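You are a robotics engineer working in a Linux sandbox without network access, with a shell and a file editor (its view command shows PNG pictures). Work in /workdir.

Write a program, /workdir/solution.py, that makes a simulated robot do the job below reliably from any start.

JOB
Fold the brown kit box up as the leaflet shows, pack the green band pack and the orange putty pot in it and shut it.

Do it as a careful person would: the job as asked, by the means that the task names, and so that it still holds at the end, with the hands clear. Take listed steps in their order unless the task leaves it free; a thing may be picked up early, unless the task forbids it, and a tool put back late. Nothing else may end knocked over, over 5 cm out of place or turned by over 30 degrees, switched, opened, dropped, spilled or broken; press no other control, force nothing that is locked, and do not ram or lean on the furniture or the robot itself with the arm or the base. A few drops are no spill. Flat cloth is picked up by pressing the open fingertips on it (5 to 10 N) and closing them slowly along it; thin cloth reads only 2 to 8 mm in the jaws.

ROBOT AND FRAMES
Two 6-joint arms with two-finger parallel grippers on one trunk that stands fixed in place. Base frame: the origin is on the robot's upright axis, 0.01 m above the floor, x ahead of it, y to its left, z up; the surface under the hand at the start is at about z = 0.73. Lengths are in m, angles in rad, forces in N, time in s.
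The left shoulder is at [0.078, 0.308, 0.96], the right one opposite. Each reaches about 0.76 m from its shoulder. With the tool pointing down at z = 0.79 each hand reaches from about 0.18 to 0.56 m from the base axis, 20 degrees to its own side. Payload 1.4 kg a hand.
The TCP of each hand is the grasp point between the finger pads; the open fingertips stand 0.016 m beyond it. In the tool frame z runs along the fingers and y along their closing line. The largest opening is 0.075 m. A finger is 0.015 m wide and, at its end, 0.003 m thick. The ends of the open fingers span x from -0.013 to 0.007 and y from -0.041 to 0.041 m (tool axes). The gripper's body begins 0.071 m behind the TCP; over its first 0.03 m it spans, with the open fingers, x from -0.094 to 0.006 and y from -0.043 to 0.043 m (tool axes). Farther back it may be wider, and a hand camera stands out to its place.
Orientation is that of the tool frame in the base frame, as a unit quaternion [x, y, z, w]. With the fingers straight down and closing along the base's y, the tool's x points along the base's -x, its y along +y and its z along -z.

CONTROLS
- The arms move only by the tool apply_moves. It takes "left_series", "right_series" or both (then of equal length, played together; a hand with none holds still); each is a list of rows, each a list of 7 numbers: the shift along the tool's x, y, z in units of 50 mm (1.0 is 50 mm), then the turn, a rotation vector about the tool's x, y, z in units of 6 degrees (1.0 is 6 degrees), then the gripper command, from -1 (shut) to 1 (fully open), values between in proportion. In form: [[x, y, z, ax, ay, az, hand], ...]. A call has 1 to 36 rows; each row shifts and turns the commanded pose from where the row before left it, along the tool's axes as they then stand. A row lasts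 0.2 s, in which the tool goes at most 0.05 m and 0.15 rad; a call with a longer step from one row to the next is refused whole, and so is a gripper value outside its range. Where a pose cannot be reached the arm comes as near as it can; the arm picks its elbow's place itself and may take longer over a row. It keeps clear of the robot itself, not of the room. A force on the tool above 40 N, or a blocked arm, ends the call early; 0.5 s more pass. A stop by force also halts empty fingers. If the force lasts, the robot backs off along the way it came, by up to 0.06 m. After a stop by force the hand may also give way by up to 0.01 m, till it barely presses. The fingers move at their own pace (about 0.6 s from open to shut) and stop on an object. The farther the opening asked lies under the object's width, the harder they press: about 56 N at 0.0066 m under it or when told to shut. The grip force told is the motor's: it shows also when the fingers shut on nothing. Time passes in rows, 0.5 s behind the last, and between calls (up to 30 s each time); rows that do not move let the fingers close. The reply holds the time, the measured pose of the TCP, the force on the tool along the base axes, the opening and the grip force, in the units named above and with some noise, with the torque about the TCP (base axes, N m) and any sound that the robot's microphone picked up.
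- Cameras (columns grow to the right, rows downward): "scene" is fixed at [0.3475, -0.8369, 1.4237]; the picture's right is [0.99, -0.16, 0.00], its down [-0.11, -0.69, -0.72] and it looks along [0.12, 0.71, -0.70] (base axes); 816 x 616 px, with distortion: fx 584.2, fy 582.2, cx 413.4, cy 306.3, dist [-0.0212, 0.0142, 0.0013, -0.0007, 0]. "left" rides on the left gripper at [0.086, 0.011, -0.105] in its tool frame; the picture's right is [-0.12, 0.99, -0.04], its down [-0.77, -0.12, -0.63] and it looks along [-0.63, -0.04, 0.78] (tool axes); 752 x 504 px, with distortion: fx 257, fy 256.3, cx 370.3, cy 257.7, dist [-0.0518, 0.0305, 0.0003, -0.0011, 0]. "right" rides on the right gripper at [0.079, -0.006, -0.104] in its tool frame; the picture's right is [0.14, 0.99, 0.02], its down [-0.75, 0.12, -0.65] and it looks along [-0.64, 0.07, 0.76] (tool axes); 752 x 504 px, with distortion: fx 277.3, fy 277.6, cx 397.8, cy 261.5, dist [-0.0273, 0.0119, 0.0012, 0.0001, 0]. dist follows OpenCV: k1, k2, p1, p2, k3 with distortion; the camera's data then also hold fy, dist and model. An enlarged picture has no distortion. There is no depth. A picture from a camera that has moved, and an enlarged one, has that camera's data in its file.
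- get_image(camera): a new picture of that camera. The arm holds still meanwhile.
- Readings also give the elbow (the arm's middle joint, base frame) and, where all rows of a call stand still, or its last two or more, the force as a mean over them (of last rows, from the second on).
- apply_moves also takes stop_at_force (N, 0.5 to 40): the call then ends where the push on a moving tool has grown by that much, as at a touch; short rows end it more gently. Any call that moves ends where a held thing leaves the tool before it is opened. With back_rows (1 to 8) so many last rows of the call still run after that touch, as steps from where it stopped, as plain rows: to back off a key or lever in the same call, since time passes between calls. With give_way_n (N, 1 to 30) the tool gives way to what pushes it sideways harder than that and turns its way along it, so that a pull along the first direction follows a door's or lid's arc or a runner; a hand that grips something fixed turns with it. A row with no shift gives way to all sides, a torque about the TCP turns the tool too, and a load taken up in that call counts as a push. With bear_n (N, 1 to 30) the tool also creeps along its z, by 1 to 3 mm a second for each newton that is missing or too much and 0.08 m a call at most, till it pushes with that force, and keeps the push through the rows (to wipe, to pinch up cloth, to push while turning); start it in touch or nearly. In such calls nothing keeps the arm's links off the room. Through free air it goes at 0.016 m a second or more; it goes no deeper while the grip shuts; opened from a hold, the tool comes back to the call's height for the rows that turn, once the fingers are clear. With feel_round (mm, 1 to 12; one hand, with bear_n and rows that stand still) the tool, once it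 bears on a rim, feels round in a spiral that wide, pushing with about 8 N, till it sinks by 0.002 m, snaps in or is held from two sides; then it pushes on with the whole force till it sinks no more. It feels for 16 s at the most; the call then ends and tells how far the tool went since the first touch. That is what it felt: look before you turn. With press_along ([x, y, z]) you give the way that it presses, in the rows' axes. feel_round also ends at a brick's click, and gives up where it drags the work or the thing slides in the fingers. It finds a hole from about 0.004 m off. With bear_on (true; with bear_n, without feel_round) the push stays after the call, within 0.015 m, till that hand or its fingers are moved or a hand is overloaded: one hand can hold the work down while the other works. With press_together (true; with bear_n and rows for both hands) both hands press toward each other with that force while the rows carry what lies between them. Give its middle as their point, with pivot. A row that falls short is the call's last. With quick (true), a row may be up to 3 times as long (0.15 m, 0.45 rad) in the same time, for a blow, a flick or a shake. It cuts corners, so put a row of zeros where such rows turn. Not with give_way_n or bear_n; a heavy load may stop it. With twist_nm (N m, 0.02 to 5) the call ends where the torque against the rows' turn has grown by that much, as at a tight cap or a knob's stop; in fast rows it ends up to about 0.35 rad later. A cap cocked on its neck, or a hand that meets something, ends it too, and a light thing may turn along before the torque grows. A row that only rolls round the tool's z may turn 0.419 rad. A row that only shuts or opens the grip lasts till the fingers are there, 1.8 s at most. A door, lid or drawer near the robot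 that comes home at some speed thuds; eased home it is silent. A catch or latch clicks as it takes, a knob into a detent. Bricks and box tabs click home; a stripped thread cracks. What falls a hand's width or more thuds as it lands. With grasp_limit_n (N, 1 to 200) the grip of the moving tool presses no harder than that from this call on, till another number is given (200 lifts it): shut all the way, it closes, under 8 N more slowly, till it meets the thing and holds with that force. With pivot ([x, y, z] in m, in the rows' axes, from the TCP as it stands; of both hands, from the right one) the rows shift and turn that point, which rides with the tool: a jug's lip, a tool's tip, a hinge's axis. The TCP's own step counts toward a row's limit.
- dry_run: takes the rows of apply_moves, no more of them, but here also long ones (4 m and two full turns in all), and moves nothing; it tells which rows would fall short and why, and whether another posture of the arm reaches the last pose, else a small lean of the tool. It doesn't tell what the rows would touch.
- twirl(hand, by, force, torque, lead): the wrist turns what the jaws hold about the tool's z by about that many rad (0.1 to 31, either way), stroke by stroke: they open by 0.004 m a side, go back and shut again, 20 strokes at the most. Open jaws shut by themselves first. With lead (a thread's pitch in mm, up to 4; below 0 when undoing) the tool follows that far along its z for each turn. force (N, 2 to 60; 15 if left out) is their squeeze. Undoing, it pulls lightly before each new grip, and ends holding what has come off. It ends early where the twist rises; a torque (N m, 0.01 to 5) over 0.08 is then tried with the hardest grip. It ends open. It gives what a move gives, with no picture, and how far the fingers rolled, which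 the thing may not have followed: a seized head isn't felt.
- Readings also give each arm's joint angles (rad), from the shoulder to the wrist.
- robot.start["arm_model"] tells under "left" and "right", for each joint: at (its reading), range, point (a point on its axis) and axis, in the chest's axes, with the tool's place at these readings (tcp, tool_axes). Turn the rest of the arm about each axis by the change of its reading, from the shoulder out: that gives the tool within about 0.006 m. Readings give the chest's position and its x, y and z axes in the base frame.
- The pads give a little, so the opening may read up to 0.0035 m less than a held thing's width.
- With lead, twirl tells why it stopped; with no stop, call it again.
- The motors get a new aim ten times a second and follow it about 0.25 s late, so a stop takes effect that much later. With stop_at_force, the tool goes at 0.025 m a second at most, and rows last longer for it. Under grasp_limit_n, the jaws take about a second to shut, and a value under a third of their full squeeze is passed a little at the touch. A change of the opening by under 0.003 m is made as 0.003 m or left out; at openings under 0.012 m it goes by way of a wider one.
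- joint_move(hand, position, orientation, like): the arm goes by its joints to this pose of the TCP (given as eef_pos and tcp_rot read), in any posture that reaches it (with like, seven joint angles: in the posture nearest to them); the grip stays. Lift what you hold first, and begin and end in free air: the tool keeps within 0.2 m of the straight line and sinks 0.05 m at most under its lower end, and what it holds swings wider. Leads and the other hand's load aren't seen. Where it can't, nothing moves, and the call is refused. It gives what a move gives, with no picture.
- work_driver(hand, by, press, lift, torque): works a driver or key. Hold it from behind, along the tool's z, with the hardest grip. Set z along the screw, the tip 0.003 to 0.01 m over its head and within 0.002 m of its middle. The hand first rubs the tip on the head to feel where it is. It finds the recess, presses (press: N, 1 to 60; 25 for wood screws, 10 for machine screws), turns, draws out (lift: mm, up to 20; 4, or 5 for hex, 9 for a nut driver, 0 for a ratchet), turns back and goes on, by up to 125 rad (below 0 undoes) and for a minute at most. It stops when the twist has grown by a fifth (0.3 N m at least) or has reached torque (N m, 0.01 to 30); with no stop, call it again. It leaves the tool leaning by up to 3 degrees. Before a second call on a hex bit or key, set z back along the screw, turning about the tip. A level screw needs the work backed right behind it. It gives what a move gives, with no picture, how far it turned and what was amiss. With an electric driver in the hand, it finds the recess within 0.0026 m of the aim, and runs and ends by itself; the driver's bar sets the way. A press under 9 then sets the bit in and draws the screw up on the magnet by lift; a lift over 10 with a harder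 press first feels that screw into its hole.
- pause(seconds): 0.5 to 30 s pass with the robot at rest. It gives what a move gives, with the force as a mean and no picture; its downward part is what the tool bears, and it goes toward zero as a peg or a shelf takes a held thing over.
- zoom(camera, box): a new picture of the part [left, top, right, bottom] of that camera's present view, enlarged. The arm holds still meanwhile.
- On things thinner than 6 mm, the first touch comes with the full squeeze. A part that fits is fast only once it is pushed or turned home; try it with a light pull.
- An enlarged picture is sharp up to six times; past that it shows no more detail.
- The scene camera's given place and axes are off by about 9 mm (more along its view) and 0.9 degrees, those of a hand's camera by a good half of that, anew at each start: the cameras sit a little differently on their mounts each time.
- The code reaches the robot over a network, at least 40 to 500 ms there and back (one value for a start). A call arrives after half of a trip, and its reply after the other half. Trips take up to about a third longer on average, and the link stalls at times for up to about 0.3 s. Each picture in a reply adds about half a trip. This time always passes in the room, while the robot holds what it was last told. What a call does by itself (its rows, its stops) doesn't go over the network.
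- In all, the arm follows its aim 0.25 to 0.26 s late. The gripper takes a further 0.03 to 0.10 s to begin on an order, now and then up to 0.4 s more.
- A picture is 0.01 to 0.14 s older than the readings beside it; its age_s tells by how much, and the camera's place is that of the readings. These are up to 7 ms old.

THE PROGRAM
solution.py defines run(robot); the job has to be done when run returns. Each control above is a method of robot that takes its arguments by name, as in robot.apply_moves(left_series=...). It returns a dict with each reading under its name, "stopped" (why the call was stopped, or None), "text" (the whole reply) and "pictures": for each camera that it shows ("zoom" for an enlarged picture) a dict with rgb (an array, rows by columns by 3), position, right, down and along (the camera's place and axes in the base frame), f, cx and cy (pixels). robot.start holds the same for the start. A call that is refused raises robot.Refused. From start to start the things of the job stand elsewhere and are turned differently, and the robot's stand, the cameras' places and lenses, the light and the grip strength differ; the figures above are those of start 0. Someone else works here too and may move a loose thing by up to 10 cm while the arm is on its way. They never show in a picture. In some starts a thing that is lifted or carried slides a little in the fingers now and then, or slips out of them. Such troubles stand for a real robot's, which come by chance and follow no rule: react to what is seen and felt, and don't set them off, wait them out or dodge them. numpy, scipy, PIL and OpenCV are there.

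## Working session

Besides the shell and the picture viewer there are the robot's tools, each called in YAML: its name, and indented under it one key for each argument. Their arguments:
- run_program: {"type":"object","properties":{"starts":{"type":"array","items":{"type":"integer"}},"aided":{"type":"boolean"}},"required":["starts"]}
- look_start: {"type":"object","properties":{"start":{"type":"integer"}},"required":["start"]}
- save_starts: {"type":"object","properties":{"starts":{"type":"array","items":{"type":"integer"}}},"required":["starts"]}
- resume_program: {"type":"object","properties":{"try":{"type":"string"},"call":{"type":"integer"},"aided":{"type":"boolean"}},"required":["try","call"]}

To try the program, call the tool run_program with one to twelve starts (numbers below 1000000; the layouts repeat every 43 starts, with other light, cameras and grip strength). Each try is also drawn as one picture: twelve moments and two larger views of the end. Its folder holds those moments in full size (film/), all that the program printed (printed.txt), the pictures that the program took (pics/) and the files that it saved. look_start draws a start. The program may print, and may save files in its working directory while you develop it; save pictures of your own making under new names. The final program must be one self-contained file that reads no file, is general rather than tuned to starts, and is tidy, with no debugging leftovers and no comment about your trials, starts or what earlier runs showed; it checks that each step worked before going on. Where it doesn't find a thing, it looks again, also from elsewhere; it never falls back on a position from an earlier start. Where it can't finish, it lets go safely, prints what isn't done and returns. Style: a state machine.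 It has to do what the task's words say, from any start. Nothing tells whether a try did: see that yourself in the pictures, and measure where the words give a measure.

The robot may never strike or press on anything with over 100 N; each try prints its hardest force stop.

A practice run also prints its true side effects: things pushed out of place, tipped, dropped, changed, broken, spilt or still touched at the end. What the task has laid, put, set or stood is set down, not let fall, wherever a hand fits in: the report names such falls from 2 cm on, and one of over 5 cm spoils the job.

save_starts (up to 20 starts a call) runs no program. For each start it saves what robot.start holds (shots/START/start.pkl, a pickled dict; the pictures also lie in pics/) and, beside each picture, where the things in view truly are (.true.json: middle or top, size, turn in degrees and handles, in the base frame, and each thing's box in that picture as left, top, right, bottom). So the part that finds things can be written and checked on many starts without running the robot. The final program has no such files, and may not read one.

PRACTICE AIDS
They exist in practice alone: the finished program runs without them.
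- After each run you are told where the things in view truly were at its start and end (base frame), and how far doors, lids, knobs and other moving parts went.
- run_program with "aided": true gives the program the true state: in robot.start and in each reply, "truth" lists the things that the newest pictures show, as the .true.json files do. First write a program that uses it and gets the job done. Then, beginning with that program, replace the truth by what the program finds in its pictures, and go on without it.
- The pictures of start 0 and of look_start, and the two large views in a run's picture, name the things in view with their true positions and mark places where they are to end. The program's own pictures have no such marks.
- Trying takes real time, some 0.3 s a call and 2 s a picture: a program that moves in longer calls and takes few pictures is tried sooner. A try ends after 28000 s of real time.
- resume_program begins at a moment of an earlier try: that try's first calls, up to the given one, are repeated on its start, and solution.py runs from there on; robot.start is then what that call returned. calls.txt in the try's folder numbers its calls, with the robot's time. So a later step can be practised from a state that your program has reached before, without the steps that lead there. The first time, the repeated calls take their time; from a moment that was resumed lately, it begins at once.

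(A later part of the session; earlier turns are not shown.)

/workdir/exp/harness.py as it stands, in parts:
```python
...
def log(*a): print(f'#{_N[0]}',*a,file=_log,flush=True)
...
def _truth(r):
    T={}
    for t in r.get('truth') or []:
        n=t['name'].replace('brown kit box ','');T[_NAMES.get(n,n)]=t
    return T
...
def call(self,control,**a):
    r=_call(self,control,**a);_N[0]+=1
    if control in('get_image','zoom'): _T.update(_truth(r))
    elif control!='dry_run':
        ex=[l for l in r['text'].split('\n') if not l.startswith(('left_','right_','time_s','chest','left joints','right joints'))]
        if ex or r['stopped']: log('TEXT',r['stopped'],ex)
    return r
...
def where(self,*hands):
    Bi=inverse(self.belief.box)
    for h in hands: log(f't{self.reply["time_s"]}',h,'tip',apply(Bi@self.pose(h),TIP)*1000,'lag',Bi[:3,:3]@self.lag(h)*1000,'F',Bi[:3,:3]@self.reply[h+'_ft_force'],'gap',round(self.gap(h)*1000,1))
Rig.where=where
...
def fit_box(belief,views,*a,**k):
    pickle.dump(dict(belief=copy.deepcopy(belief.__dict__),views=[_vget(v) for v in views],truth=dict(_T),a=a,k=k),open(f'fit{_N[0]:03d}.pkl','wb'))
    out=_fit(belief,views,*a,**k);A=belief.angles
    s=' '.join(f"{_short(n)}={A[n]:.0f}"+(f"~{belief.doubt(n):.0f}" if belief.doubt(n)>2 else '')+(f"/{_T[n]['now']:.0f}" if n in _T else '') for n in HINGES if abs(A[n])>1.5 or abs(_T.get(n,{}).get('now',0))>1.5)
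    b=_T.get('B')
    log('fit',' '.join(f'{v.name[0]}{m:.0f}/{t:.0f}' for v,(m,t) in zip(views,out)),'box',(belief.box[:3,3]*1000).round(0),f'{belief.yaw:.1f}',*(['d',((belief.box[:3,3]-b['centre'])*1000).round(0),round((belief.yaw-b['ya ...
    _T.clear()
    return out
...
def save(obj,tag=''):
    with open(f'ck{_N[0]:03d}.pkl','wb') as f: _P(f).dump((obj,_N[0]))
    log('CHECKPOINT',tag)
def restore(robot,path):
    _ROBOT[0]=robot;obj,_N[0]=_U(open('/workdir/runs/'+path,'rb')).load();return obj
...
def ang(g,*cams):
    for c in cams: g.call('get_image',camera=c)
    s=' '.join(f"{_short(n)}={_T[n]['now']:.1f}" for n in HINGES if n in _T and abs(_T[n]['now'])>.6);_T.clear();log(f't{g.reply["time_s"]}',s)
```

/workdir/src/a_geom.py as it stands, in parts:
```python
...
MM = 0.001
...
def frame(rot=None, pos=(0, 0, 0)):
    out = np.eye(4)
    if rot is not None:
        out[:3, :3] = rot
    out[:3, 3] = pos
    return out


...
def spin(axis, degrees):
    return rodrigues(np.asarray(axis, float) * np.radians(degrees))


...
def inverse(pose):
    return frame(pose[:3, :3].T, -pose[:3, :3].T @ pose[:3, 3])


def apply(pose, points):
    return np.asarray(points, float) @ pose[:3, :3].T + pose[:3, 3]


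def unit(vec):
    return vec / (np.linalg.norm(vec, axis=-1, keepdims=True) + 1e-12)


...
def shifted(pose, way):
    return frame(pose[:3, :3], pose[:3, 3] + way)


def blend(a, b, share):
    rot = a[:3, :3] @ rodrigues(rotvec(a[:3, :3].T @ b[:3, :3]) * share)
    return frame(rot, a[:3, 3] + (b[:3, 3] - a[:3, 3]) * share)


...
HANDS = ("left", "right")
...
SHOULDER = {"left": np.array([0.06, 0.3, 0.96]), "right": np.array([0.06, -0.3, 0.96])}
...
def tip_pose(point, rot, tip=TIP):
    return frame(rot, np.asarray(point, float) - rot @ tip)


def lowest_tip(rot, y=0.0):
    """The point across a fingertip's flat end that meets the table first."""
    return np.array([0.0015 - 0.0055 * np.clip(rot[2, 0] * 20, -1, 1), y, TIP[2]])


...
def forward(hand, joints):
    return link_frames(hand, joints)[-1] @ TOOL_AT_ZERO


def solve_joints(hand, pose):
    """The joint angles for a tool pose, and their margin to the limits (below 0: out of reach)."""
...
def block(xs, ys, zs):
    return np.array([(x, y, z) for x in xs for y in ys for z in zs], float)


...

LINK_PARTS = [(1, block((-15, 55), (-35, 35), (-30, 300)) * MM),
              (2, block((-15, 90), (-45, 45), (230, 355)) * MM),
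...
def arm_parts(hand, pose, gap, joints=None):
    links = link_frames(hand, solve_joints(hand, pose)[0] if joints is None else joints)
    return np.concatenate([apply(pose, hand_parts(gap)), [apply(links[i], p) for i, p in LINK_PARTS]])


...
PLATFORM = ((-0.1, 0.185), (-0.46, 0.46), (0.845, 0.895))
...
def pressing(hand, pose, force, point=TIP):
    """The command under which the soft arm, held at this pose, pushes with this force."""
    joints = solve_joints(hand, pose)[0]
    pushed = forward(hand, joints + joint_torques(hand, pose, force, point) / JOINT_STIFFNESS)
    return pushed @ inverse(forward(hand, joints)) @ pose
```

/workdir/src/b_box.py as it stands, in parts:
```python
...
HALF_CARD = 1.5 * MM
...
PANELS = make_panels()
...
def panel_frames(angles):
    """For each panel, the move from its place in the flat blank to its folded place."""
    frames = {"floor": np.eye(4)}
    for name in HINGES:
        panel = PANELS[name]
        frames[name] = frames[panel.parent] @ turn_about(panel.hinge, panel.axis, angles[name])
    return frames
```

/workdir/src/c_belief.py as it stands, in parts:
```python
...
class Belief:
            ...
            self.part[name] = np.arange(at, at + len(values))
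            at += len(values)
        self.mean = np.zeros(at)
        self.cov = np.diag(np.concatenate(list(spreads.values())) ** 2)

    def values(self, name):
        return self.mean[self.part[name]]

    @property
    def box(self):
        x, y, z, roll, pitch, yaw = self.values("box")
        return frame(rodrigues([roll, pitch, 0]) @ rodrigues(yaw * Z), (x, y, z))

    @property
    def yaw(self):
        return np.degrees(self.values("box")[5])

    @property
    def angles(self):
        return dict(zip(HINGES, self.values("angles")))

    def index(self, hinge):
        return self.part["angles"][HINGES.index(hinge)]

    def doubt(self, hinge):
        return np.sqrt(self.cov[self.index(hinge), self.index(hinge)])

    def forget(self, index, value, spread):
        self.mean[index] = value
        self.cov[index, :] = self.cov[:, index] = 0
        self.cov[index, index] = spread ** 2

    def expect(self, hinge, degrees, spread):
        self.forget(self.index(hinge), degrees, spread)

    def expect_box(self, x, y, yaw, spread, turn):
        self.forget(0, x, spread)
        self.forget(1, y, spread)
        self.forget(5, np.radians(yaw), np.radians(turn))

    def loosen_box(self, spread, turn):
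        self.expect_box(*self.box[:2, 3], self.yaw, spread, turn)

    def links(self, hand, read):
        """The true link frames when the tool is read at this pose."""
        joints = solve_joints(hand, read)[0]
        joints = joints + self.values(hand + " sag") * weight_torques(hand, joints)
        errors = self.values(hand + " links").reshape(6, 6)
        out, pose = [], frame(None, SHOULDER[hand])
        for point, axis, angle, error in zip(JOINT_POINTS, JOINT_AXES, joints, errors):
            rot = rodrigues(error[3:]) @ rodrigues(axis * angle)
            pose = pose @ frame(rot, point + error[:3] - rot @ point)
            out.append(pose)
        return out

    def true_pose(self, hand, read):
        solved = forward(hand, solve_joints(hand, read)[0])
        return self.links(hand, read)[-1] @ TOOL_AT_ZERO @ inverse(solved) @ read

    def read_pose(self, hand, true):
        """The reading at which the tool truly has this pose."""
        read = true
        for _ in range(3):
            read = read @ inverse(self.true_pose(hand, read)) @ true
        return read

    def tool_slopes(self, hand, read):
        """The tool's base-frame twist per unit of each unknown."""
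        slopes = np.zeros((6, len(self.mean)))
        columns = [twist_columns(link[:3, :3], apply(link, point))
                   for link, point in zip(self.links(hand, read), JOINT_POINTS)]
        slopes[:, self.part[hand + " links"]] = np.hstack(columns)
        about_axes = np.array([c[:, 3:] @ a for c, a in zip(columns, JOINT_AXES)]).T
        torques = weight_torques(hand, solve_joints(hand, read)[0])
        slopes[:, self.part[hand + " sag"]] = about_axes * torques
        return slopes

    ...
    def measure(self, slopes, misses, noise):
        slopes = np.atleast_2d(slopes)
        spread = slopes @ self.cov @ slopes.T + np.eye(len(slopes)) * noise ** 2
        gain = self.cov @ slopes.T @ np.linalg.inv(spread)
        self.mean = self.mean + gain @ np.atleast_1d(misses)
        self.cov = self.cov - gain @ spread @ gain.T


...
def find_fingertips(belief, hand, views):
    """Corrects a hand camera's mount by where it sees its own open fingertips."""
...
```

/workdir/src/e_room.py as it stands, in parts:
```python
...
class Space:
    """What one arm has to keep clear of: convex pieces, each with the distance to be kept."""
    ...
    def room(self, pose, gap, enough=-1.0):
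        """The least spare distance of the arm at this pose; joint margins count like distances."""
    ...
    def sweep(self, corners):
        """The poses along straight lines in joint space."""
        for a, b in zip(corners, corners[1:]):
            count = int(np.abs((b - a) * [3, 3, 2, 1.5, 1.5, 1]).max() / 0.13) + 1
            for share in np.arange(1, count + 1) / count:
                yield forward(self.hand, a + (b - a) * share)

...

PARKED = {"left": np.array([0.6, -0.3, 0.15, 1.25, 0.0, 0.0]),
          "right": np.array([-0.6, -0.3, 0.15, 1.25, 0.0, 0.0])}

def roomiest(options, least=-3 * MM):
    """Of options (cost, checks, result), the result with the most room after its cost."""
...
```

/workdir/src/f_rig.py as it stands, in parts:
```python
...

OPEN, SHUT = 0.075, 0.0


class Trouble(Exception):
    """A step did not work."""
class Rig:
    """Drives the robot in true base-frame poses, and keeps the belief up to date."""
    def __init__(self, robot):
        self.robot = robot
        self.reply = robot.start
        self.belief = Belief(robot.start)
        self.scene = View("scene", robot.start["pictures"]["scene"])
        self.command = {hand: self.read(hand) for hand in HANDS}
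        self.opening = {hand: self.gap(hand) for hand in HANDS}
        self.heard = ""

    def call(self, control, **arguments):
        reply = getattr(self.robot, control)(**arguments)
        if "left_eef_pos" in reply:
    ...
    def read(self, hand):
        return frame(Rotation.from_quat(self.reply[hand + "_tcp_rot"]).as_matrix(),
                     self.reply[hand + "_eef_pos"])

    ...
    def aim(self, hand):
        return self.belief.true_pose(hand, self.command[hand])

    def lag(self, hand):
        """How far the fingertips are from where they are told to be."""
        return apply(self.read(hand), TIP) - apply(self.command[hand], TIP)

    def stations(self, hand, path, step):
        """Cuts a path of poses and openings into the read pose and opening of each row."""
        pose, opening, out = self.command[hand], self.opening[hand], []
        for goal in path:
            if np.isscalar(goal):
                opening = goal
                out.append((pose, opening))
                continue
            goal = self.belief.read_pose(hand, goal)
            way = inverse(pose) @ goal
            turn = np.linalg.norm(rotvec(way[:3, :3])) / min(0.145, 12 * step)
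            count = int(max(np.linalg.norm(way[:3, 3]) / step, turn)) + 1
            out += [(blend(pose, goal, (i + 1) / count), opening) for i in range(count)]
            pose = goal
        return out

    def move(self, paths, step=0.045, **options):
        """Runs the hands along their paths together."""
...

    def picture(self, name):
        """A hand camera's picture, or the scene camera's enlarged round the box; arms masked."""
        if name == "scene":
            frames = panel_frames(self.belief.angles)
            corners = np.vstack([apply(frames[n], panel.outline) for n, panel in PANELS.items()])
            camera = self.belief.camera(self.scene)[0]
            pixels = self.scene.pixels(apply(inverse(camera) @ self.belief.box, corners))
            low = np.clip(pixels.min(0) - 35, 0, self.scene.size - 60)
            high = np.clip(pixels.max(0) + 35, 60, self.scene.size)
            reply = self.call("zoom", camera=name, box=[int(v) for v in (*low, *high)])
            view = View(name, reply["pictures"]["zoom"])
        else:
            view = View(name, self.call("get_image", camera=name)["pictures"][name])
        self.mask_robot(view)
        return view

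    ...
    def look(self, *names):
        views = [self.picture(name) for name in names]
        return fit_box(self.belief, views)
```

```bash
cd /workdir && python3 - <<'EOF'
s=open('src/e_room.py').read()
s=s.replace("[0.6, -0.3, 0.15, 1.25, 0.0, 0.0]","[0.7, -0.05, 0.2, 1.2, 0.0, 0.0]").replace("[-0.6, -0.3, 0.15, 1.25, 0.0, 0.0]","[-0.7, -0.05, 0.2, 1.2, 0.0, 0.0]")
open('src/e_room.py','w').write(s)
s=open('src/f_rig.py').read()
s=s.replace('''        self.heard = ""
''','''        self.heard = ""
        self.obstacles = {}
        self.holder = None
''')
s=s.replace('''            goal = self.belief.read_pose(hand, goal)
''','''            goal, wanted = goal if isinstance(goal, tuple) else (goal, opening)
            goal = self.belief.read_pose(hand, goal)
''')
s=s.replace('''            count = int(max(np.linalg.norm(way[:3, 3]) / step, turn)) + 1
            out += [(blend(pose, goal, (i + 1) / count), opening) for i in range(count)]
            pose = goal
''','''            count = int(max(np.linalg.norm(way[:3, 3]) / step, turn, abs(wanted - opening) / step)) + 1
            out += [(blend(pose, goal, share), opening + (wanted - opening) * share)
                    for share in np.arange(1, count + 1) / count]
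            pose, opening = goal, wanted
''')
s=s.replace('''    def picture(self, name):''','''    @property
    def table(self):
        return self.belief.box[2, 3] - HALF_CARD

    def space(self, hand, angles=(), touching=(), beside=None, box=None):
        """The space for a hand, beside the other arm as it stands or at the given poses and gaps."""
        belief, other = self.belief, OTHER[hand]
        box = belief.box if box is None else box
        frames = panel_frames({**belief.angles, **dict(angles)})
        pieces = [(apply(box @ frames[name], panel.slab),
                   (-1 if name in touching or frames[name][2, 2] > 0.99 > 100 * frames[name][2, 3]
                    else 2 * MM, 2 * MM)) for name, panel in PANELS.items()]
        pieces.append((block(*PLATFORM), 10 * MM))
        pieces += list(self.obstacles.values())
        for pose, gap in [(self.pose(other), self.gap(other))] if beside is None else beside:
            pieces += [(part, 15 * MM) for part in arm_parts(other, pose, gap)]
        offsets = solve_joints(hand, self.read(hand))[0] - solve_joints(hand, self.pose(hand))[0]
        return Space(hand, self.table, pieces, offsets)

    def travel(self, hand, goal, gap):
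        route = self.space(hand).route(self.aim(hand), goal, gap)
        self.opening[hand] = gap
        self.move({hand: route}, grasp_limit_n=200)

    def park(self, hand):
        goal = forward(hand, PARKED[hand])
        if np.abs(self.aim(hand) - goal).max() > 0.02:
            self.travel(hand, goal, self.opening[hand])

    def settle(self, hand, pose, step=0.015):
        """Goes to a pose in free air and makes up for the arm's lag; gives the amount made up."""
        self.move({hand: [pose]}, step)
        trim = -0.7 * np.clip(self.lag(hand), -4 * MM, 4 * MM)
        self.move({hand: [shifted(pose, trim)]}, step)
        return trim

    def bearing(self, hand):
        return self.reply[hand + "_ft_force"][2]

    def land(self, hand, pose):
        """Lowers the fingertips at this pose till they touch."""
        trim = self.settle(hand, shifted(pose, 6 * MM * Z)) * [1, 1, 0]
        for depth in np.arange(1, 14, 1.7) * MM:
            self.move({hand: [shifted(pose, trim - depth * Z)]}, 0.004)
            if self.bearing(hand) > 6.5 and self.lag(hand)[2] > 2 * MM:
                self.where(hand)
                return
        raise Trouble("the fingertips met nothing")

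    def felt_height(self, hand, tip, height):
        """Takes in that this point of the tool touches at this height in the box's frame."""
        point = apply(self.pose(hand), tip)
        slopes = np.r_[Z, np.cross(point, Z)] @ self.belief.tool_slopes(hand, self.read(hand))
        slopes[self.belief.part["box"]] -= np.r_[Z, np.cross(point - self.belief.box[:3, 3], Z)]
        miss = height - apply(inverse(self.belief.box), point)[2] - 0.07 * MM * self.bearing(hand)
        log('felt', round(miss * 1000, 1))
        if abs(miss) > 7 * MM:
            raise Trouble("the fingertips came down on something else")
        self.belief.measure(slopes, miss, 0.4 * MM)

    def picture(self, name):''')
s=s.replace('OPEN, SHUT = 0.075, 0.0\n','OPEN, SHUT = 0.075, 0.0\nOTHER = {"left": "right", "right": "left"}\n')
open('src/f_rig.py','w').write(s)
EOF
cat > src/g_skills.py <<'EOF'


# ----------------------------------------------------------------------------
# Handling card
# ----------------------------------------------------------------------------

class Pinch:
    """One finger stands on the card just inside a crease; the other works the panel beyond it."""

    def __init__(self, hand, hinge, reach, along, flip, pitch):
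        self.hand, self.panel, self.reach = hand, PANELS[hinge], reach
        self.along, self.flip, self.pitch = along, flip, pitch
        self.foot = reach + 5 * MM - OPEN

    def attitude(self, lean):
        across = self.flip * self.panel.outward
        return (spin(self.panel.axis, lean) @ spin(self.panel.outward, self.pitch)
                @ np.array([np.cross(Z, across), across, -Z]).T)

    def tip(self, gap):
        """The standing fingertip; the working one for a negative gap."""
        return lowest_tip(self.attitude(0), -self.flip * (gap / 2 + np.sign(gap) * 1.5 * MM))

    def pose(self, box, lean, gap, force=0.0):
        spot = self.panel.spot(self.foot - 1.5 * MM, self.along, HALF_CARD)
        pose = box @ tip_pose(spot, self.attitude(lean), self.tip(gap))
        return pressing(self.hand, pose, -force * Z, self.tip(gap)) if force else pose


class Hands(Rig):
    """The ways in which the robot handles the box."""

    def choose_pinch(self, hinges, spots, leans):
        options, box = [], self.belief.box
        for hand in HANDS:
            space = self.space(hand, beside=[])
            for (hinge, reach), along, flip, pitch in itertools.product(
                    hinges.items(), spots, (1, -1), (0, 12, -12, 24, -24, 36, -36)):
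                pinch = Pinch(hand, hinge, reach, along, flip, pitch)
                checks = [(space, pinch.pose(box, lean, OPEN), OPEN) for lean in leans]
                options.append((abs(pitch) * 0.25 * MM + abs(along) * 0.03, checks, (hinge, pinch)))
        return roomiest(options)

    def set_pinch(self, pinch):
        hand = pinch.hand
        self.travel(hand, shifted(pinch.pose(self.belief.box, -3.5, OPEN), 0.035 * Z), OPEN)
        self.look(hand)
        self.land(hand, pinch.pose(self.belief.box, -3.5, OPEN))
        self.felt_height(hand, pinch.tip(-OPEN), -HALF_CARD)
        self.move({hand: [pinch.pose(self.belief.box, -3.0, OPEN, 18), 0.035]}, 0.006, grasp_limit_n=8)
        self.where(hand)
        pinch.foot = pinch.reach - self.gap(hand)
        if not -0.03 < pinch.foot < -4 * MM:
            raise Trouble("the finger missed the card's edge")
        box = self.belief.box
        slide = apply(self.pose(hand), pinch.tip(self.gap(hand))) - apply(
            pinch.pose(box, 0, self.gap(hand)), pinch.tip(self.gap(hand)))
        log('slide', box[:3, :3].T @ slide * 1000)
        self.belief.expect_box(*(box[:2, 3] + slide[:2]), self.belief.yaw, 0.003, 1.5)

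    def rock(self, pinch, start, end, gap, force=15):
        box = self.belief.box
        leans = np.linspace(start, end, int(abs(end - start) / 5) + 2)[1:]
        self.move({pinch.hand: [pinch.pose(box, lean, gap, force) for lean in leans]}, 0.015)

    def spread(self, pinch, lean, gap, force=15, **options):
        self.opening[pinch.hand] = self.gap(pinch.hand)
        self.move({pinch.hand: [(pinch.pose(self.belief.box, lean, gap, force), gap)]}, 0.006, **options)

    def viewpoint(self, hand, target, turn, sway, height):
        way = (target - SHOULDER[hand]) * [1, 1, 0]
        bearing = np.degrees(np.arctan2(way[1], way[0]))
        space, options = self.space(hand), []
        for back, lean, higher in itertools.product((0, 0.04, 0.08, 0.12, -0.04), (5, 20, 35), (0, 0.03, 0.06)):
            rot = spin(unit(way), sway) @ attitude(bearing + turn, bearing + 180, lean)
            pose = tip_pose(target - unit(way) * back + (height + higher) * Z, rot)
            options.append((abs(back) / 10 + lean * 0.1 * MM + higher / 10, [(space, pose, OPEN)], pose))
        return roomiest(options)

    def calibrate(self, hand):
        self.park(OTHER[hand])
        views = []
        for spot, turn, sway, height in (((0, 0, 0), 70, 15, 0.16), ((0.04, 0, 0), 0, 0, 0.19),
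                                         ((0.06, 0.04, 0), -70, -15, 0.1)):
            self.travel(hand, self.viewpoint(hand, apply(self.belief.box, spot), turn, sway, height), OPEN)
            views.append(self.picture(hand))
        find_fingertips(self.belief, hand, views)
        for view in views:
            fit_box(self.belief, [view])
EOF
cat >> exp/harness.py <<'EOF'
def seed(robot):
    g=Hands(robot);T=_truth(robot.start);t=T['B'];b=g.belief
    b.expect_box(*t['centre'][:2],t['yaw']%360-180,.01,2);b.mean[2]=.74
    fit_box(b,[g.picture('scene')])
    fy=apply(b.box,[[.085,.19,0],[-.085,.19,0]])[:,1].max();by=apply(b.box,[0,-.333,0])[1]
    g.obstacles['left']=(block((0,1),(fy+.025,1),(0,g.table+.125)),(-.02,0));g.obstacles['right']=(block((.2,1),(-1,by),(0,g.table+.13)),(-.02,0))
    for h in HANDS: g.calibrate(h)
    return g
Rig.look=peek
EOF
cat > exp/e8.py <<'EOF'
def side(g,names):
    name,p=g.choose_pinch({n:PANELS[n].length for n in names},(0,.03,-.03,.06,-.06),(-4,35));h=p.hand
    log(name,h,p.along,p.flip,p.pitch)
    g.park(OTHER[h]);g.set_pinch(p)
    def w(): g.where(h);ang(g,h)
    g.rock(p,-3,30,g.gap(h)-.002);w()
    g.spread(p,30,OPEN,grasp_limit_n=200);g.rock(p,30,0,OPEN);w()
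    g.spread(p,0,.063,grasp_limit_n=8);g.move({h:[.035]});w()
    g.rock(p,0,22,.05);w()
    g.rock(p,22,0,.035);w()
    g.spread(p,0,.018,grasp_limit_n=12);w()
    g.rock(p,0,20,.018);w()
    g.spread(p,20,.06,grasp_limit_n=200);w()
    Q=p.pose(g.belief.box,5,.06);g.rock(p,20,5,.06);g.move({h:[Q,shifted(Q,.08*Z)]},.02);g.look(h,'scene');save(g)
    return name
def main(robot):
    g=seed(robot);save(g)
    n=side(g,['near','far']);side(g,[{'near':'far','far':'near'}[n]])
EOF
./mk exp/e8.py
```

```text
(no output)
```

run_program:
  starts: [0,15]
  aided: true

```text
start 0: the program ran to its end; ended at 20 s after 7 calls; force stops 0; side effects: none; picture: runs/015_start0/film.png
truly, at the start (base frame, m): brown kit box middle [0.387, -0.178, 0.732], turned -168.0 degrees; green band pack middle [0.556, 0.026, 0.749], turned 94.0 degrees; brown kit box inside top [0.388, -0.18, 0.733], turned -168.0 degrees; orange putty pot middle [0.591, -0.101, 0.752], turned 96.0 degrees; blue lead middle [0.452, 0.393, 0.743]; brown kit box right side middle [0.272, -0.202, 0.732], turned to -0.0 degrees (shut 90.0, open 0.0); red lead middle [0.452, 0.361, 0.743]; brown kit box back wall middle [0.409, -0.284, 0.732], turned to 0.0 degrees (shut 90.0, open 0.0); brown kit box right back ear middle [0.294, -0.307, 0.732], turned to -0.0 degrees (shut 90.0, open 0.0); black lead middle [0.453, 0.33, 0.743]; brown kit box front wall middle [0.366, -0.072, 0.732], turned to 0.1 degrees (shut 90.0, open 0.0); brown kit box right front ear middle [0.25, -0.097, 0.732], turned to 0.1 degrees (shut 90.0, open 0.0); blue plug middle [0.223, 0.39, 0.747], turned 90.0 degrees; red plug middle [0.224, 0.359, 0.747], turned -88.0 degrees; yellow lead middle [0.453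, 0.299, 0.743]; brown kit box wall top middle [0.36, -0.043, 0.732], turned to 0.0 degrees (shut 90.0, open 0.0)
truly, at the end (base frame, m): brown kit box middle [0.387, -0.178, 0.732], turned -168.0 degrees; green band pack middle [0.556, 0.026, 0.749], turned 94.0 degrees; brown kit box inside top [0.388, -0.18, 0.733], turned -168.0 degrees; orange putty pot middle [0.591, -0.101, 0.752], turned 96.0 degrees; brown kit box front wall middle [0.366, -0.072, 0.732], turned to 0.1 degrees (shut 90.0, open 0.0); brown kit box wall top middle [0.36, -0.043, 0.732], turned to 0.0 degrees (shut 90.0, open 0.0); brown kit box left side middle [0.503, -0.154, 0.732], turned to -0.0 degrees (shut 90.0, open 0.0); brown kit box left front ear middle [0.481, -0.049, 0.732], turned to 0.0 degrees (shut 90.0, open 0.0); brown kit box inner wall middle [0.354, -0.014, 0.732], turned to 0.0 degrees (shut 90.0, open 0.0); brown kit box right side middle [0.272, -0.202, 0.732], turned to -0.0 degrees (shut 90.0, open 0.0); brown kit box right front ear middle [0.25, -0.097, 0.732], turned to 0.1 degrees (shut 90.0, open 0.0); brown kit box back wall middle [0.409, -0.284, 0.732], turned to 0.0 degrees (shut 90.0, open 0.0); brown kit box left back ear middle [0.525, -0.26, 0.732], turned to -0.0 degrees (shut 90.0, open 0.0); brown kit box right lid wing middle [0.326, -0.41, 0.732], turned to -0.0 degrees (shut 90.0, open 0.0); kit goods board middle [0.57, -0.02, 0.735], turned -80.0 degrees; brown kit box right back ear middle [0.294, -0.307, 0.732], turned to -0.0 degrees (shut 90.0, open 0.0)
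truly, parts that move: brown kit box right side turns from 90 (shut) to 0 (open) degrees: -0 at the start, -0 to -0 on the way, -0 at the end; brown kit box back wall turns from 90 (shut) to 0 (open) degrees: 0 at the start, 0 to 0 on the way, 0 at the end; brown kit box right back ear turns from 90 (shut) to 0 (open) degrees: -0 at the start, -0 to -0 on the way, -0 at the end; brown kit box front wall turns from 90 (shut) to 0 (open) degrees: 0.1 at the start, 0.1 to 0.1 on the way, 0.1 at the end; brown kit box right front ear turns from 90 (shut) to 0 (open) degrees: 0.1 at the start, 0.1 to 0.1 on the way, 0.1 at the end; brown kit box wall top turns from 90 (shut) to 0 (open) degrees: 0 at the start, 0 to 0 on the way, 0 at the end; brown kit box right lid wing turns from 90 (shut) to 0 (open) degrees: -0 at the start, -0 to -0 on the way, -0 at the end; brown kit box inner wall turns from 90 (shut) to 0 (open) degrees: 0 at the start, 0 to 0 on the way, 0 at the end

start 15: the program ran to its end; ended at 15 s after 6 calls; force stops 0; side effects: none; picture: runs/015_start15/film.png
truly, at the start (base frame, m): brown kit box middle [0.433, -0.085, 0.738], turned -160.0 degrees; green band pack middle [0.64, 0.066, 0.755], turned 105.0 degrees; brown kit box inside top [0.434, -0.086, 0.739], turned -160.0 degrees; orange putty pot middle [0.646, -0.069, 0.758], turned 53.0 degrees; brown kit box right side middle [0.322, -0.124, 0.738], turned to 0.0 degrees (shut 90.0, open 0.0); brown kit box inner wall middle [0.377, 0.073, 0.738], turned to -0.0 degrees (shut 90.0, open 0.0); brown kit box right back ear middle [0.358, -0.226, 0.738], turned to 0.0 degrees (shut 90.0, open 0.0); suction unit middle [0.404, 0.22, 0.795], turned -178.0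 degrees; brown kit box wall top middle [0.387, 0.045, 0.738], turned to -0.0 degrees (shut 90.0, open 0.0); brown kit box front wall middle [0.397, 0.017, 0.738], turned to -0.0 degrees (shut 90.0, open 0.0); brown kit box right front ear middle [0.286, -0.023, 0.738], turned to -0.0 degrees (shut 90.0, open 0.0); brown kit box back wall middle [0.469, -0.187, 0.738], turned to -0.0 degrees (shut 90.0, open 0.0); brown kit box right lid wing middle [0.404, -0.323, 0.738], turned to 0.0 degrees (shut 90.0, open 0.0); brown kit box left front ear middle [0.508, 0.056, 0.738], turned to -0.0 degrees (shut 90.0, open 0.0); brown kit box lid middle [0.504, -0.284, 0.738], turned to 0.0 degrees (shut 90.0, open 0.0); green plug middle [0.302, 0.305, 0.753], turned 92.0 degrees
truly, at the end (base frame, m): brown kit box middle [0.433, -0.085, 0.738], turned -160.0 degrees; green band pack middle [0.64, 0.066, 0.755], turned 105.0 degrees; brown kit box inside top [0.434, -0.086, 0.739], turned -160.0 degrees; orange putty pot middle [0.646, -0.069, 0.758], turned 53.0 degrees; brown kit box left side middle [0.544, -0.045, 0.738], turned to 0.0 degrees (shut 90.0, open 0.0); brown kit box back wall middle [0.469, -0.187, 0.738], turned to -0.0 degrees (shut 90.0, open 0.0); brown kit box front wall middle [0.397, 0.017, 0.738], turned to -0.0 degrees (shut 90.0, open 0.0); brown kit box wall top middle [0.387, 0.045, 0.738], turned to -0.0 degrees (shut 90.0, open 0.0); brown kit box right side middle [0.322, -0.124, 0.738], turned to 0.0 degrees (shut 90.0, open 0.0); brown kit box left front ear middle [0.508, 0.056, 0.738], turned to -0.0 degrees (shut 90.0, open 0.0); brown kit box left back ear middle [0.58, -0.146, 0.738], turned to 0.0 degrees (shut 90.0, open 0.0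); brown kit box inner wall middle [0.377, 0.073, 0.738], turned to -0.0 degrees (shut 90.0, open 0.0); brown kit box right front ear middle [0.286, -0.023, 0.738], turned to -0.0 degrees (shut 90.0, open 0.0); brown kit box right back ear middle [0.358, -0.226, 0.738], turned to 0.0 degrees (shut 90.0, open 0.0); kit goods board middle [0.643, 0.022, 0.741], turned -78.0 degrees; brown kit box lid middle [0.504, -0.284, 0.738], turned to 0.0 degrees (shut 90.0, open 0.0)
truly, parts that move: brown kit box right side turns from 90 (shut) to 0 (open) degrees: 0 at the start, 0 to 0 on the way, 0 at the end; brown kit box inner wall turns from 90 (shut) to 0 (open) degrees: -0 at the start, -0 to -0 on the way, -0 at the end; brown kit box right back ear turns from 90 (shut) to 0 (open) degrees: 0 at the start, 0 to 0 on the way, 0 at the end; brown kit box wall top turns from 90 (shut) to 0 (open) degrees: -0 at the start, -0 to -0 on the way, -0 at the end; brown kit box front wall turns from 90 (shut) to 0 (open) degrees: -0 at the start, -0 to -0 on the way, -0 at the end; brown kit box right front ear turns from 90 (shut) to 0 (open) degrees: -0 at the start, -0 to -0 on the way, -0 at the end; brown kit box back wall turns from 90 (shut) to 0 (open) degrees: -0 at the start, -0 to -0 on the way, -0 at the end; brown kit box right lid wing turns from 90 (shut) to 0 (open) degrees: 0 at the start, 0 to 0 on the way, 0 at the end
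```

```bash
cd /workdir && cat $(./last 2)/log.txt $(./last)/log.txt
```

```text
#1 fit s302/329 box [ 390. -178.  739.] 11.5 d [ 3. -0.  7.] -1  
#2 roomiest 5.8
#5 roomiest 1.8
#7 roomiest 7.5
#7 Traceback (most recent call last):
  File "solution.py", line 1098, in run
    try: main(robot)
         ~~~~^^^^^^^
  File "solution.py", line 1128, in main
    g=seed(robot);save(g)
  File "solution.py", line 1109, in seed
    for h in HANDS: g.calibrate(h)
                    ~~~~~~~~~~~^^^
  File "solution.py", line 1032, in calibrate
    self.travel(hand, self.viewpoint(hand, apply(self.belief.box, spot), turn, sway, height), OPEN)
    ~~~~~~~~~~~^^^^^^^^^^^^^^^^^^^^^^^^^^^^^^^^^^^^^^^^^^^^^^^^^^^^^^^^^^^^^^^^^^^^^^^^^^^^^^^^^^^^
  File "solution.py", line 880, in travel
    route = self.space(hand).route(self.aim(hand), goal, gap)
  File "solution.py", line 746, in route
    raise Trouble("the %s arm finds no free way" % self.hand)
<run_path>.Trouble: the left arm finds no free way

#1 fit s330/338 box [432. -89. 738.] 20.0 d [-1. -4. -0.] 0  
#2 roomiest 7.6
#4 roomiest 5.9
#6 roomiest 7.0
#6 Traceback (most recent call last):
  File "solution.py", line 1098, in run
    try: main(robot)
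         ~~~~^^^^^^^
  File "solution.py", line 1128, in main
    g=seed(robot);save(g)
  File "solution.py", line 1109, in seed
    for h in HANDS: g.calibrate(h)
                    ~~~~~~~~~~~^^^
  File "solution.py", line 1032, in calibrate
    self.travel(hand, self.viewpoint(hand, apply(self.belief.box, spot), turn, sway, height), OPEN)
    ~~~~~~~~~~~^^^^^^^^^^^^^^^^^^^^^^^^^^^^^^^^^^^^^^^^^^^^^^^^^^^^^^^^^^^^^^^^^^^^^^^^^^^^^^^^^^^^
  File "solution.py", line 880, in travel
    route = self.space(hand).route(self.aim(hand), goal, gap)
  File "solution.py", line 746, in route
    raise Trouble("the %s arm finds no free way" % self.hand)
<run_path>.Trouble: the left arm finds no free way
```

```bash
cd /workdir && cat > fake.py <<'EOF'
"""offline kinematic stand-in: python3 fake.py starts... (uses solution.py); no physics, no vision"""
import sys,pickle,glob,json,os,time
import numpy as np
from scipy.spatial.transform import Rotation as Ro
def load(s):
    os.makedirs(f'/workdir/tmp/fake{s}',exist_ok=True);os.chdir(f'/workdir/tmp/fake{s}')
    G={'__name__':'sol'};exec(compile(open('/workdir/solution.py').read(),'/workdir/solution.py','exec'),G)
    st=pickle.load(open(f'/workdir/shots/{s}/start.pkl','rb'));T={}
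    for f in glob.glob(f'/workdir/shots/{s}/pics/*.true.json'):
        d=json.load(open(f))
        for t in (d if isinstance(d,list) else d.get('things',d)): T[t['name']]=t
    st['truth']=list(T.values())
    class R:
        start=st;Refused=ValueError
        def __init__(s): s.r={k:v for k,v in st.items() if k!='truth'};s.r['text']='';s.r['stopped']=None;s.r['pictures']=dict(st['pictures'],zoom=st['pictures']['scene'])
        def apply_moves(s,**a):
            s.r=dict(s.r)
            for h in('left','right'):
                rows=a.get(h+'_series',[])
                for row in rows:
                    assert np.linalg.norm(row[:3])<=1.001 and np.linalg.norm(row[3:6])*6<=8.6,row
                    q=Ro.from_quat(s.r[h+'_tcp_rot']);s.r[h+'_eef_pos']=s.r[h+'_eef_pos']+q.apply(row[:3])*.05
                    s.r[h+'_tcp_rot']=(q*Ro.from_rotvec(np.radians(row[3:6])*6)).as_quat();s.r[h+'_finger_gap']=(row[6]+1)/2*.075
                    if G['solve_joints'](h,G['frame'](Ro.from_quat(s.r[h+'_tcp_rot']).as_matrix(),s.r[h+'_eef_pos']))[1]<-.02: G['log']('FAKE SHORT',h,G['solve_joints'](h,G['frame'](Ro.from_quat(s.r[h+'_tcp_rot']).as_matrix(),s.r[h+'_eef_pos'])))
                if rows: n=len(rows)
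            s.r['time_s']=round(s.r['time_s']+n*.2+1,1);return s.r
        def get_image(s,**a): return s.r
        zoom=pause=get_image
    G['fit_box']=lambda b,v,*a,**k:[(100,100)]*len(v);G['find_fingertips']=lambda *a:True;G['save']=lambda *a:0
    Rig=G['Rig'];Rig.picture=lambda s,n:s.scene
    Rig.land=lambda s,h,p,*a,**k:s.move({h:[p]});Rig.felt_height=lambda *a:0
    G['FAKE']=True
    if os.path.exists('/workdir/exp/fakehooks.py'): exec(compile(open('/workdir/exp/fakehooks.py').read(),'/workdir/exp/fakehooks.py','exec'),G)
    return G,R()
def one(s):
    G,r=load(s);t=time.time();G['run'](r);G['_log'].close()
    L=open('log.txt').read().split('\n')
    rooms=[l.split()[2] for l in L if ' roomiest ' in l]
    out=f"{s} cpu{time.time()-t:.0f} t{r.r['time_s']:.0f} n{G['_N'][0]} short{sum('FAKE SHORT' in l for l in L)} "+' '.join(f'{float(x):.0f}' for x in rooms)
    if any('Traceback' in l for l in L): out+='\n   '+' > '.join(l.split(', ')[-1][3:]+':'+l.split(', ')[-2][5:] for l in L if l.startswith('  File'))+' '+[l for l in L if l.strip()][-1]
    return out
if __name__=='__main__':
    from multiprocessing import Pool
    for o in Pool(2).imap(one,[int(a) for a in sys.argv[1:]] or range(20)): print(o,flush=True)
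EOF
cat > exp/fakehooks.py <<'EOF'
_sp=Hands.set_pinch
def _set(s,p):
    s.gap=lambda h:.067 if h==p.hand else Rig.gap(s,h)
    _sp(s,p);del s.gap;s.move({p.hand:[.067]})
Hands.set_pinch=_set
EOF
cat > tmp/t3.py <<'EOF'
import sys;sys.path.insert(0,'/workdir')
from fake import *
G,r=load(15);S=G['Space'];ro=S.route
def route(s,a,b,gap):
    try: return ro(s,a,b,gap)
    except Exception:
        q=[G['solve_joints'](s.hand,p)[0] for p in (a,b)];print(q)
        for p in s.sweep(q): print(round(s.room(p,gap)*1000),np.unravel_index(s.last.argmin(),s.last.shape))
        raise
S.route=route
G['run'](r);print(open('log.txt').read()[-600:])
EOF
export OMP_NUM_THREADS=1; python3 tmp/t3.py
```

```text
[array([-0.7,  0.7, -0.5,  0.7, -0. ,  0. ]), array([-0.7,  0.8, -0.3,  0.8, -0.2,  1.1])]
9 (np.int64(13), np.int64(15))
9 (np.int64(13), np.int64(15))
9 (np.int64(13), np.int64(15))
9 (np.int64(13), np.int64(15))
9 (np.int64(13), np.int64(15))
9 (np.int64(13), np.int64(15))
9 (np.int64(13), np.int64(15))
9 (np.int64(13), np.int64(15))
9 (np.int64(13), np.int64(15))
line 1032, in calibrate
    self.travel(hand, self.viewpoint(hand, apply(self.belief.box, spot), turn, sway, height), OPEN)
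    ~~~~~~~~~~~^^^^^^^^^^^^^^^^^^^^^^^^^^^^^^^^^^^^^^^^^^^^^^^^^^^^^^^^^^^^^^^^^^^^^^^^^^^^^^^^^^^^
  File "/workdir/solution.py", line 880, in travel
    route = self.space(hand).route(self.aim(hand), goal, gap)
  File "/workdir/tmp/t3.py", line 5, in route
    try: return ro(s,a,b,gap)
                ~~^^^^^^^^^^^
  File "/workdir/solution.py", line 746, in route
    raise Trouble("the %s arm finds no free way" % self.hand)
sol.Trouble: the left arm finds no free way
```

```bash
cd /workdir && sed -i 's/block((-15, 55), (-35, 35), (-30, 300))/block((-15, 55), (-35, 35), (20, 300))/' src/a_geom.py && sed -i '1a import os;os.environ["OMP_NUM_THREADS"]=os.environ["OPENBLAS_NUM_THREADS"]="1"' fake.py && ./mk exp/e8.py && python3 fake.py
```

```text
0 cpu2 t104 n56 short0 16 12 15 20 20 20 20 20
1 cpu1 t102 n57 short0 16 12 16 20 20 20 20 19
2 cpu1 t103 n56 short0 12 8 14 20 18 20 20 20
3 cpu1 t99 n56 short0 18 14 16 20 18 20 20 19
4 cpu1 t104 n56 short0 12 8 14 20 18 20 19 20
5 cpu1 t109 n58 short0 18 16 18 20 18 18 16 14
6 cpu1 t104 n57 short0 16 12 16 20 18 18 16 18
7 cpu1 t72 n33 short0 18 16 18 20 20 20 20
   run:1098 > main:1129 > side:1113 > choose_pinch:989 > roomiest:767 sol.Trouble: no hand has room for the next step
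8 cpu1 t73 n33 short0 18 16 18 20 20 20 20
   run:1098 > main:1129 > side:1113 > choose_pinch:989 > roomiest:767 sol.Trouble: no hand has room for the next step
9 cpu1 t108 n57 short0 16 8 14 20 19 20 20 20
10 cpu1 t101 n56 short0 13 8 16 20 18 20 20 19
11 cpu1 t98 n56 short0 18 16 18 20 20 20 20 15
12 cpu1 t112 n58 short0 16 12 18 18 16 18 13 9
13 cpu1 t102 n56 short0 16 12 16 20 20 20 20 20
14 cpu1 t69 n33 short0 18 16 18 20 20 20 20
   run:1098 > main:1129 > side:1113 > choose_pinch:989 > roomiest:767 sol.Trouble: no hand has room for the next step
15 cpu1 t111 n58 short0 18 16 18 20 18 18 15 10
16 cpu1 t77 n34 short0 18 18 20 20 20 20 20
   run:1098 > main:1129 > side:1113 > choose_pinch:989 > roomiest:767 sol.Trouble: no hand has room for the next step
17 cpu1 t69 n33 short0 20 18 20 20 20 20 20
   run:1098 > main:1129 > side:1113 > choose_pinch:989 > roomiest:767 sol.Trouble: no hand has room for the next step
18 cpu1 t103 n56 short0 18 16 20 20 20 20 20 10
19 cpu1 t67 n32 short0 20 18 20 20 20 20 20
   run:1098 > main:1129 > side:1113 > choose_pinch:989 > roomiest:767 sol.Trouble: no hand has room for the next step
```

run_program:
  starts: [0]
  aided: true

```text
start 0: the program ran to its end; ended at 130 s after 76 calls; force stops 0; side effects: none; picture: runs/016_start0/film.png
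truly, at the start (base frame, m): brown kit box middle [0.387, -0.178, 0.732], turned -168.0 degrees; green band pack middle [0.556, 0.026, 0.749], turned 94.0 degrees; brown kit box inside top [0.388, -0.18, 0.733], turned -168.0 degrees; orange putty pot middle [0.591, -0.101, 0.752], turned 96.0 degrees; blue lead middle [0.452, 0.393, 0.743]; brown kit box right side middle [0.272, -0.202, 0.732], turned to -0.0 degrees (shut 90.0, open 0.0); red lead middle [0.452, 0.361, 0.743]; brown kit box back wall middle [0.409, -0.284, 0.732], turned to 0.0 degrees (shut 90.0, open 0.0); brown kit box right back ear middle [0.294, -0.307, 0.732], turned to -0.0 degrees (shut 90.0, open 0.0); black lead middle [0.453, 0.33, 0.743]; brown kit box front wall middle [0.366, -0.072, 0.732], turned to 0.1 degrees (shut 90.0, open 0.0); brown kit box right front ear middle [0.25, -0.097, 0.732], turned to 0.1 degrees (shut 90.0, open 0.0); blue plug middle [0.223, 0.39, 0.747], turned 90.0 degrees; red plug middle [0.224, 0.359, 0.747], turned -88.0 degrees; yellow lead middle [0.453, 0.299, 0.743]; brown kit box wall top middle [0.36, -0.043, 0.732], turned to 0.0 degrees (shut 90.0, open 0.0)
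truly, at the end (base frame, m): brown kit box middle [0.377, -0.182, 0.732], turned -168.0 degrees; green band pack middle [0.556, 0.026, 0.749], turned 94.0 degrees; brown kit box inside top [0.377, -0.184, 0.733], turned -168.0 degrees; orange putty pot middle [0.591, -0.101, 0.752], turned 96.0 degrees; brown kit box right side middle [0.261, -0.207, 0.735], turned to 6.4 degrees (shut 90.0, open 0.0); brown kit box right back ear middle [0.284, -0.312, 0.735], turned to 0.1 degrees (shut 90.0, open 0.0); brown kit box back wall middle [0.4, -0.288, 0.732], turned to 0.1 degrees (shut 90.0, open 0.0); brown kit box right front ear middle [0.239, -0.102, 0.735], turned to 0.1 degrees (shut 90.0, open 0.0); brown kit box front wall middle [0.354, -0.077, 0.732], turned to 0.2 degrees (shut 90.0, open 0.0); brown kit box right lid wing middle [0.317, -0.415, 0.732], turned to -0.0 degrees (shut 90.0, open 0.0); brown kit box wall top middle [0.347, -0.047, 0.732], turned to 0.0 degrees (shut 90.0, open 0.0); brown kit box lid middle [0.422, -0.389, 0.732], turned to 0.3 degrees (shut 90.0, open 0.0); brown kit box left side middle [0.492, -0.157, 0.735], turned to 6.7 degrees (shut 90.0, open 0.0); brown kit box inner wall middle [0.341, -0.019, 0.732], turned to 0.0 degrees (shut 90.0, open 0.0); brown kit box left back ear middle [0.515, -0.262, 0.735], turned to 0.0 degrees (shut 90.0, open 0.0); brown kit box left front ear middle [0.469, -0.052, 0.735], turned to 0.0 degrees (shut 90.0, open 0.0)
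truly, parts that move: brown kit box right side turns from 90 (shut) to 0 (open) degrees: -0 at the start, -0 to 8.5 on the way, 6.4 at the end; brown kit box back wall turns from 90 (shut) to 0 (open) degrees: 0 at the start, 0 to 0.1 on the way, 0.1 at the end; brown kit box right back ear turns from 90 (shut) to 0 (open) degrees: -0 at the start, -0 to 0.1 on the way, 0.1 at the end; brown kit box front wall turns from 90 (shut) to 0 (open) degrees: 0.1 at the start, 0 to 0.2 on the way, 0.2 at the end; brown kit box right front ear turns from 90 (shut) to 0 (open) degrees: 0.1 at the start, 0.1 to 0.1 on the way, 0.1 at the end; brown kit box wall top turns from 90 (shut) to 0 (open) degrees: 0 at the start, 0 to 0 on the way, 0 at the end; brown kit box right lid wing turns from 90 (shut) to 0 (open) degrees: -0 at the start, -0 to -0 on the way, -0 at the end; brown kit box left side turns from 90 (shut) to 0 (open) degrees: -0 at the start, -0 to 8.7 on the way, 6.7 at the end
```

```bash
cd /workdir && tail -n +16 $(./last)/log.txt
```

```text
#15 far right 0 1 0
#17 fit r99/99 box [ 373. -178.  732.] 12.2 d [-14.   0.   0.] 0  
#23 t48.5 right tip [110.7   0.2  -2.5] lag [-1.3 -0.4  4.4] F [-6.3 -1.9  7.3] gap 74.9
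#23 felt 3.1
#24 t55.0 right tip [112.9  -1.4  -3.2] lag [-12.5  13.9  13.1] F [-2.8  0.3 18. ] gap 62.3
#24 slide [ 0.9 -1.3 -3.4]
#25 t58.0 right tip [92.7 -0.7  7.1] lag [31.5 11.6 22.2] F [-2.4 -1.5 19.7] gap 33.8
#26 t58.0 far=8.1
#28 t62.5 right tip [121.2  -1.8  -0.5] lag [-3.9 11.2 11.4] F [-3.2 -0.9 15.8] gap 74.9
#29 t62.5 far=8.1
#31 t69.5 right tip [114.   -3.3  -1.2] lag [-2.7  9.6 10.7] F [-4.  -0.6 15.7] gap 57.0
#32 t69.5 far=8.1
#33 t72.3 right tip [97.4 -4.   5.6] lag [29.8  8.8 18.6] F [-1.3 -0.3 14.2] gap 36.9
#34 t72.3 far=8.7
#35 t74.2 right tip [102.2  -3.4  -1.4] lag [ 5.2  9.7 10.7] F [-1.7 -0.2 17.8] gap 34.2
#36 t74.2 far=1.3
#37 t75.9 right tip [94.4 -4.  -1.3] lag [ 9.4  9.1 10.9] F [ 1.7 -0.4 18.1] gap 19.4
#38 t75.9 far=1.5
#39 t77.8 right tip [87.  -2.2  2. ] lag [37.  10.9 20.9] F [ 2.4  0.1 14.6] gap 18.2
#40 t77.8 far=6.5
#41 t80.1 right tip [106.8  -4.3   9.6] lag [29.2  8.6 19.7] F [ 0.4  0.9 12.6] gap 59.3
#42 t80.1 far=6.5
#46 fit r119/122 s284/317 box [ 370. -180.  731.] 11.9 d [-14.  -0.  -1.] 1  far=7/7
#46 CHECKPOINT 
#46 roomiest 19.0
#46 near right -0.03 -1 0
#48 fit r102/104 box [ 366. -178.  732.] 12.1 d [-18.   2.   0.] 1  far=7/7
#53 t94.3 right tip [-115.2  -30.7   -2.6] lag [-7.5 -1.1  2.3] F [ 0.7 -5.  31.6] gap 74.5
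#53 felt 0.1
#54 t101.2 right tip [-120.1  -32.4   -2.5] lag [22.4 11.7  5.8] F [ 1.3 -0.5 24. ] gap 66.5
#54 slide [-10.2  -1.9  -3.3]
#55 t103.4 right tip [-91.9 -31.5  10.5] lag [-19.8  10.7  13.3] F [-0.5 -1.3 18.6] gap 49.0
#56 t103.4 near=1.9 far=6.6
#58 t107.4 right tip [-113.9  -31.7   -0.3] lag [21.1 10.5  4. ] F [ 2.3  2.2 14.8] gap 74.9
#59 t107.4 near=1.9 far=6.6
#61 t114.5 right tip [-110.6  -32.4   -0.5] lag [16.   9.7  3.9] F [-2.  -1.1 23.2] gap 65.4
#62 t114.5 near=2.3 far=6.6
#63 t117.9 right tip [-93.9 -33.7   5.8] lag [-17.1   8.9   8. ] F [-1.3 -0.6 11.2] gap 34.2
#64 t117.9 near=8.5 far=6.6
#65 t119.8 right tip [-99.3 -33.9  -0.1] lag [7.8 8.4 4.1] F [-0.5 -0.7 23.8] gap 35.0
#66 t119.8 near=1.0 far=6.6
#67 t121.4 right tip [-90.9 -33.2  -0.5] lag [4.1 9.1 3.9] F [-1.2 -1.3 22.4] gap 20.5
#68 t121.4 near=1.0 far=6.7
#69 t123.3 right tip [-86.4 -34.2   2.1] lag [-27.2   8.4   9.9] F [-2.9 -1.1 15.5] gap 16.7
#70 t123.3 near=6.4 far=6.7
#71 t125.9 right tip [-106.8  -34.4   10.2] lag [-20.2   8.2   9. ] F [ 1.  -0.6 15.3] gap 60.0
#72 t125.9 near=6.4 far=6.7
#76 fit r129/130 s205/261 box [ 357. -179.  733.] 12.9 d [-20.   3.   1.] 1  near=6/6 far=7/7
#76 CHECKPOINT 
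```

```bash
cd /workdir && python3 - <<'EOF'
s=open('src/f_rig.py').read()
s=s.replace("if self.bearing(hand) > 6.5 and self.lag(hand)[2] > 2 * MM:","if self.bearing(hand) > (6 if self.lag(hand)[2] > 3 * MM else 8):")
open('src/f_rig.py','w').write(s)
s=open('src/g_skills.py').read()
s=s.replace("def set_pinch(self, pinch):","def set_pinch(self, pinch, grip=8, force=18):").replace("OPEN, 18), 0.035]}, 0.006, grasp_limit_n=8)","OPEN, force), 0.035]}, 0.006, grasp_limit_n=grip)")
open('src/g_skills.py','w').write(s)
s=open('exp/harness.py').read()
s=s.replace("'gap',round(self.gap(h)*1000,1))","'gap',round(self.gap(h)*1000,1),self.reply[h+'_gripper_force'],'tilt',np.degrees((Bi@self.pose(h))[:2,2]*-1))")
open('exp/harness.py','w').write(s)
EOF
cat > exp/e8.py <<'EOF'
def side(g,names,grip,force):
    name,p=g.choose_pinch({n:PANELS[n].length for n in names},(0,.03,-.03,.06,-.06),(-4,35));h=p.hand
    log(name,h,p.along,p.flip,p.pitch)
    g.park(OTHER[h]);g.set_pinch(p,grip,force)
    def w(): g.where(h);g.call('zoom',camera=h,box=[240,150,560,330]);ang(g)
    w();a0=-3
    for a in (8,16,24,32):
        g.rock(p,a0,a,g.gap(h),force);w();a0=a
        if g.gap(h)<.045: break
    g.spread(p,a0,OPEN,grasp_limit_n=200)
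    Q=p.pose(g.belief.box,a0,OPEN);g.move({h:[Q,shifted(Q,.05*Z)]},.02);g.look(h)
def main(robot):
    g=restore(robot,'016_start0/ck015.pkl')
    side(g,['far'],12,27);side(g,['near'],17,27);save(g)
EOF
./mk exp/e8.py; ls runs/016_start0/ck*
```

```text
runs/016_start0/ck015.pkl
runs/016_start0/ck046.pkl
runs/016_start0/ck076.pkl
```

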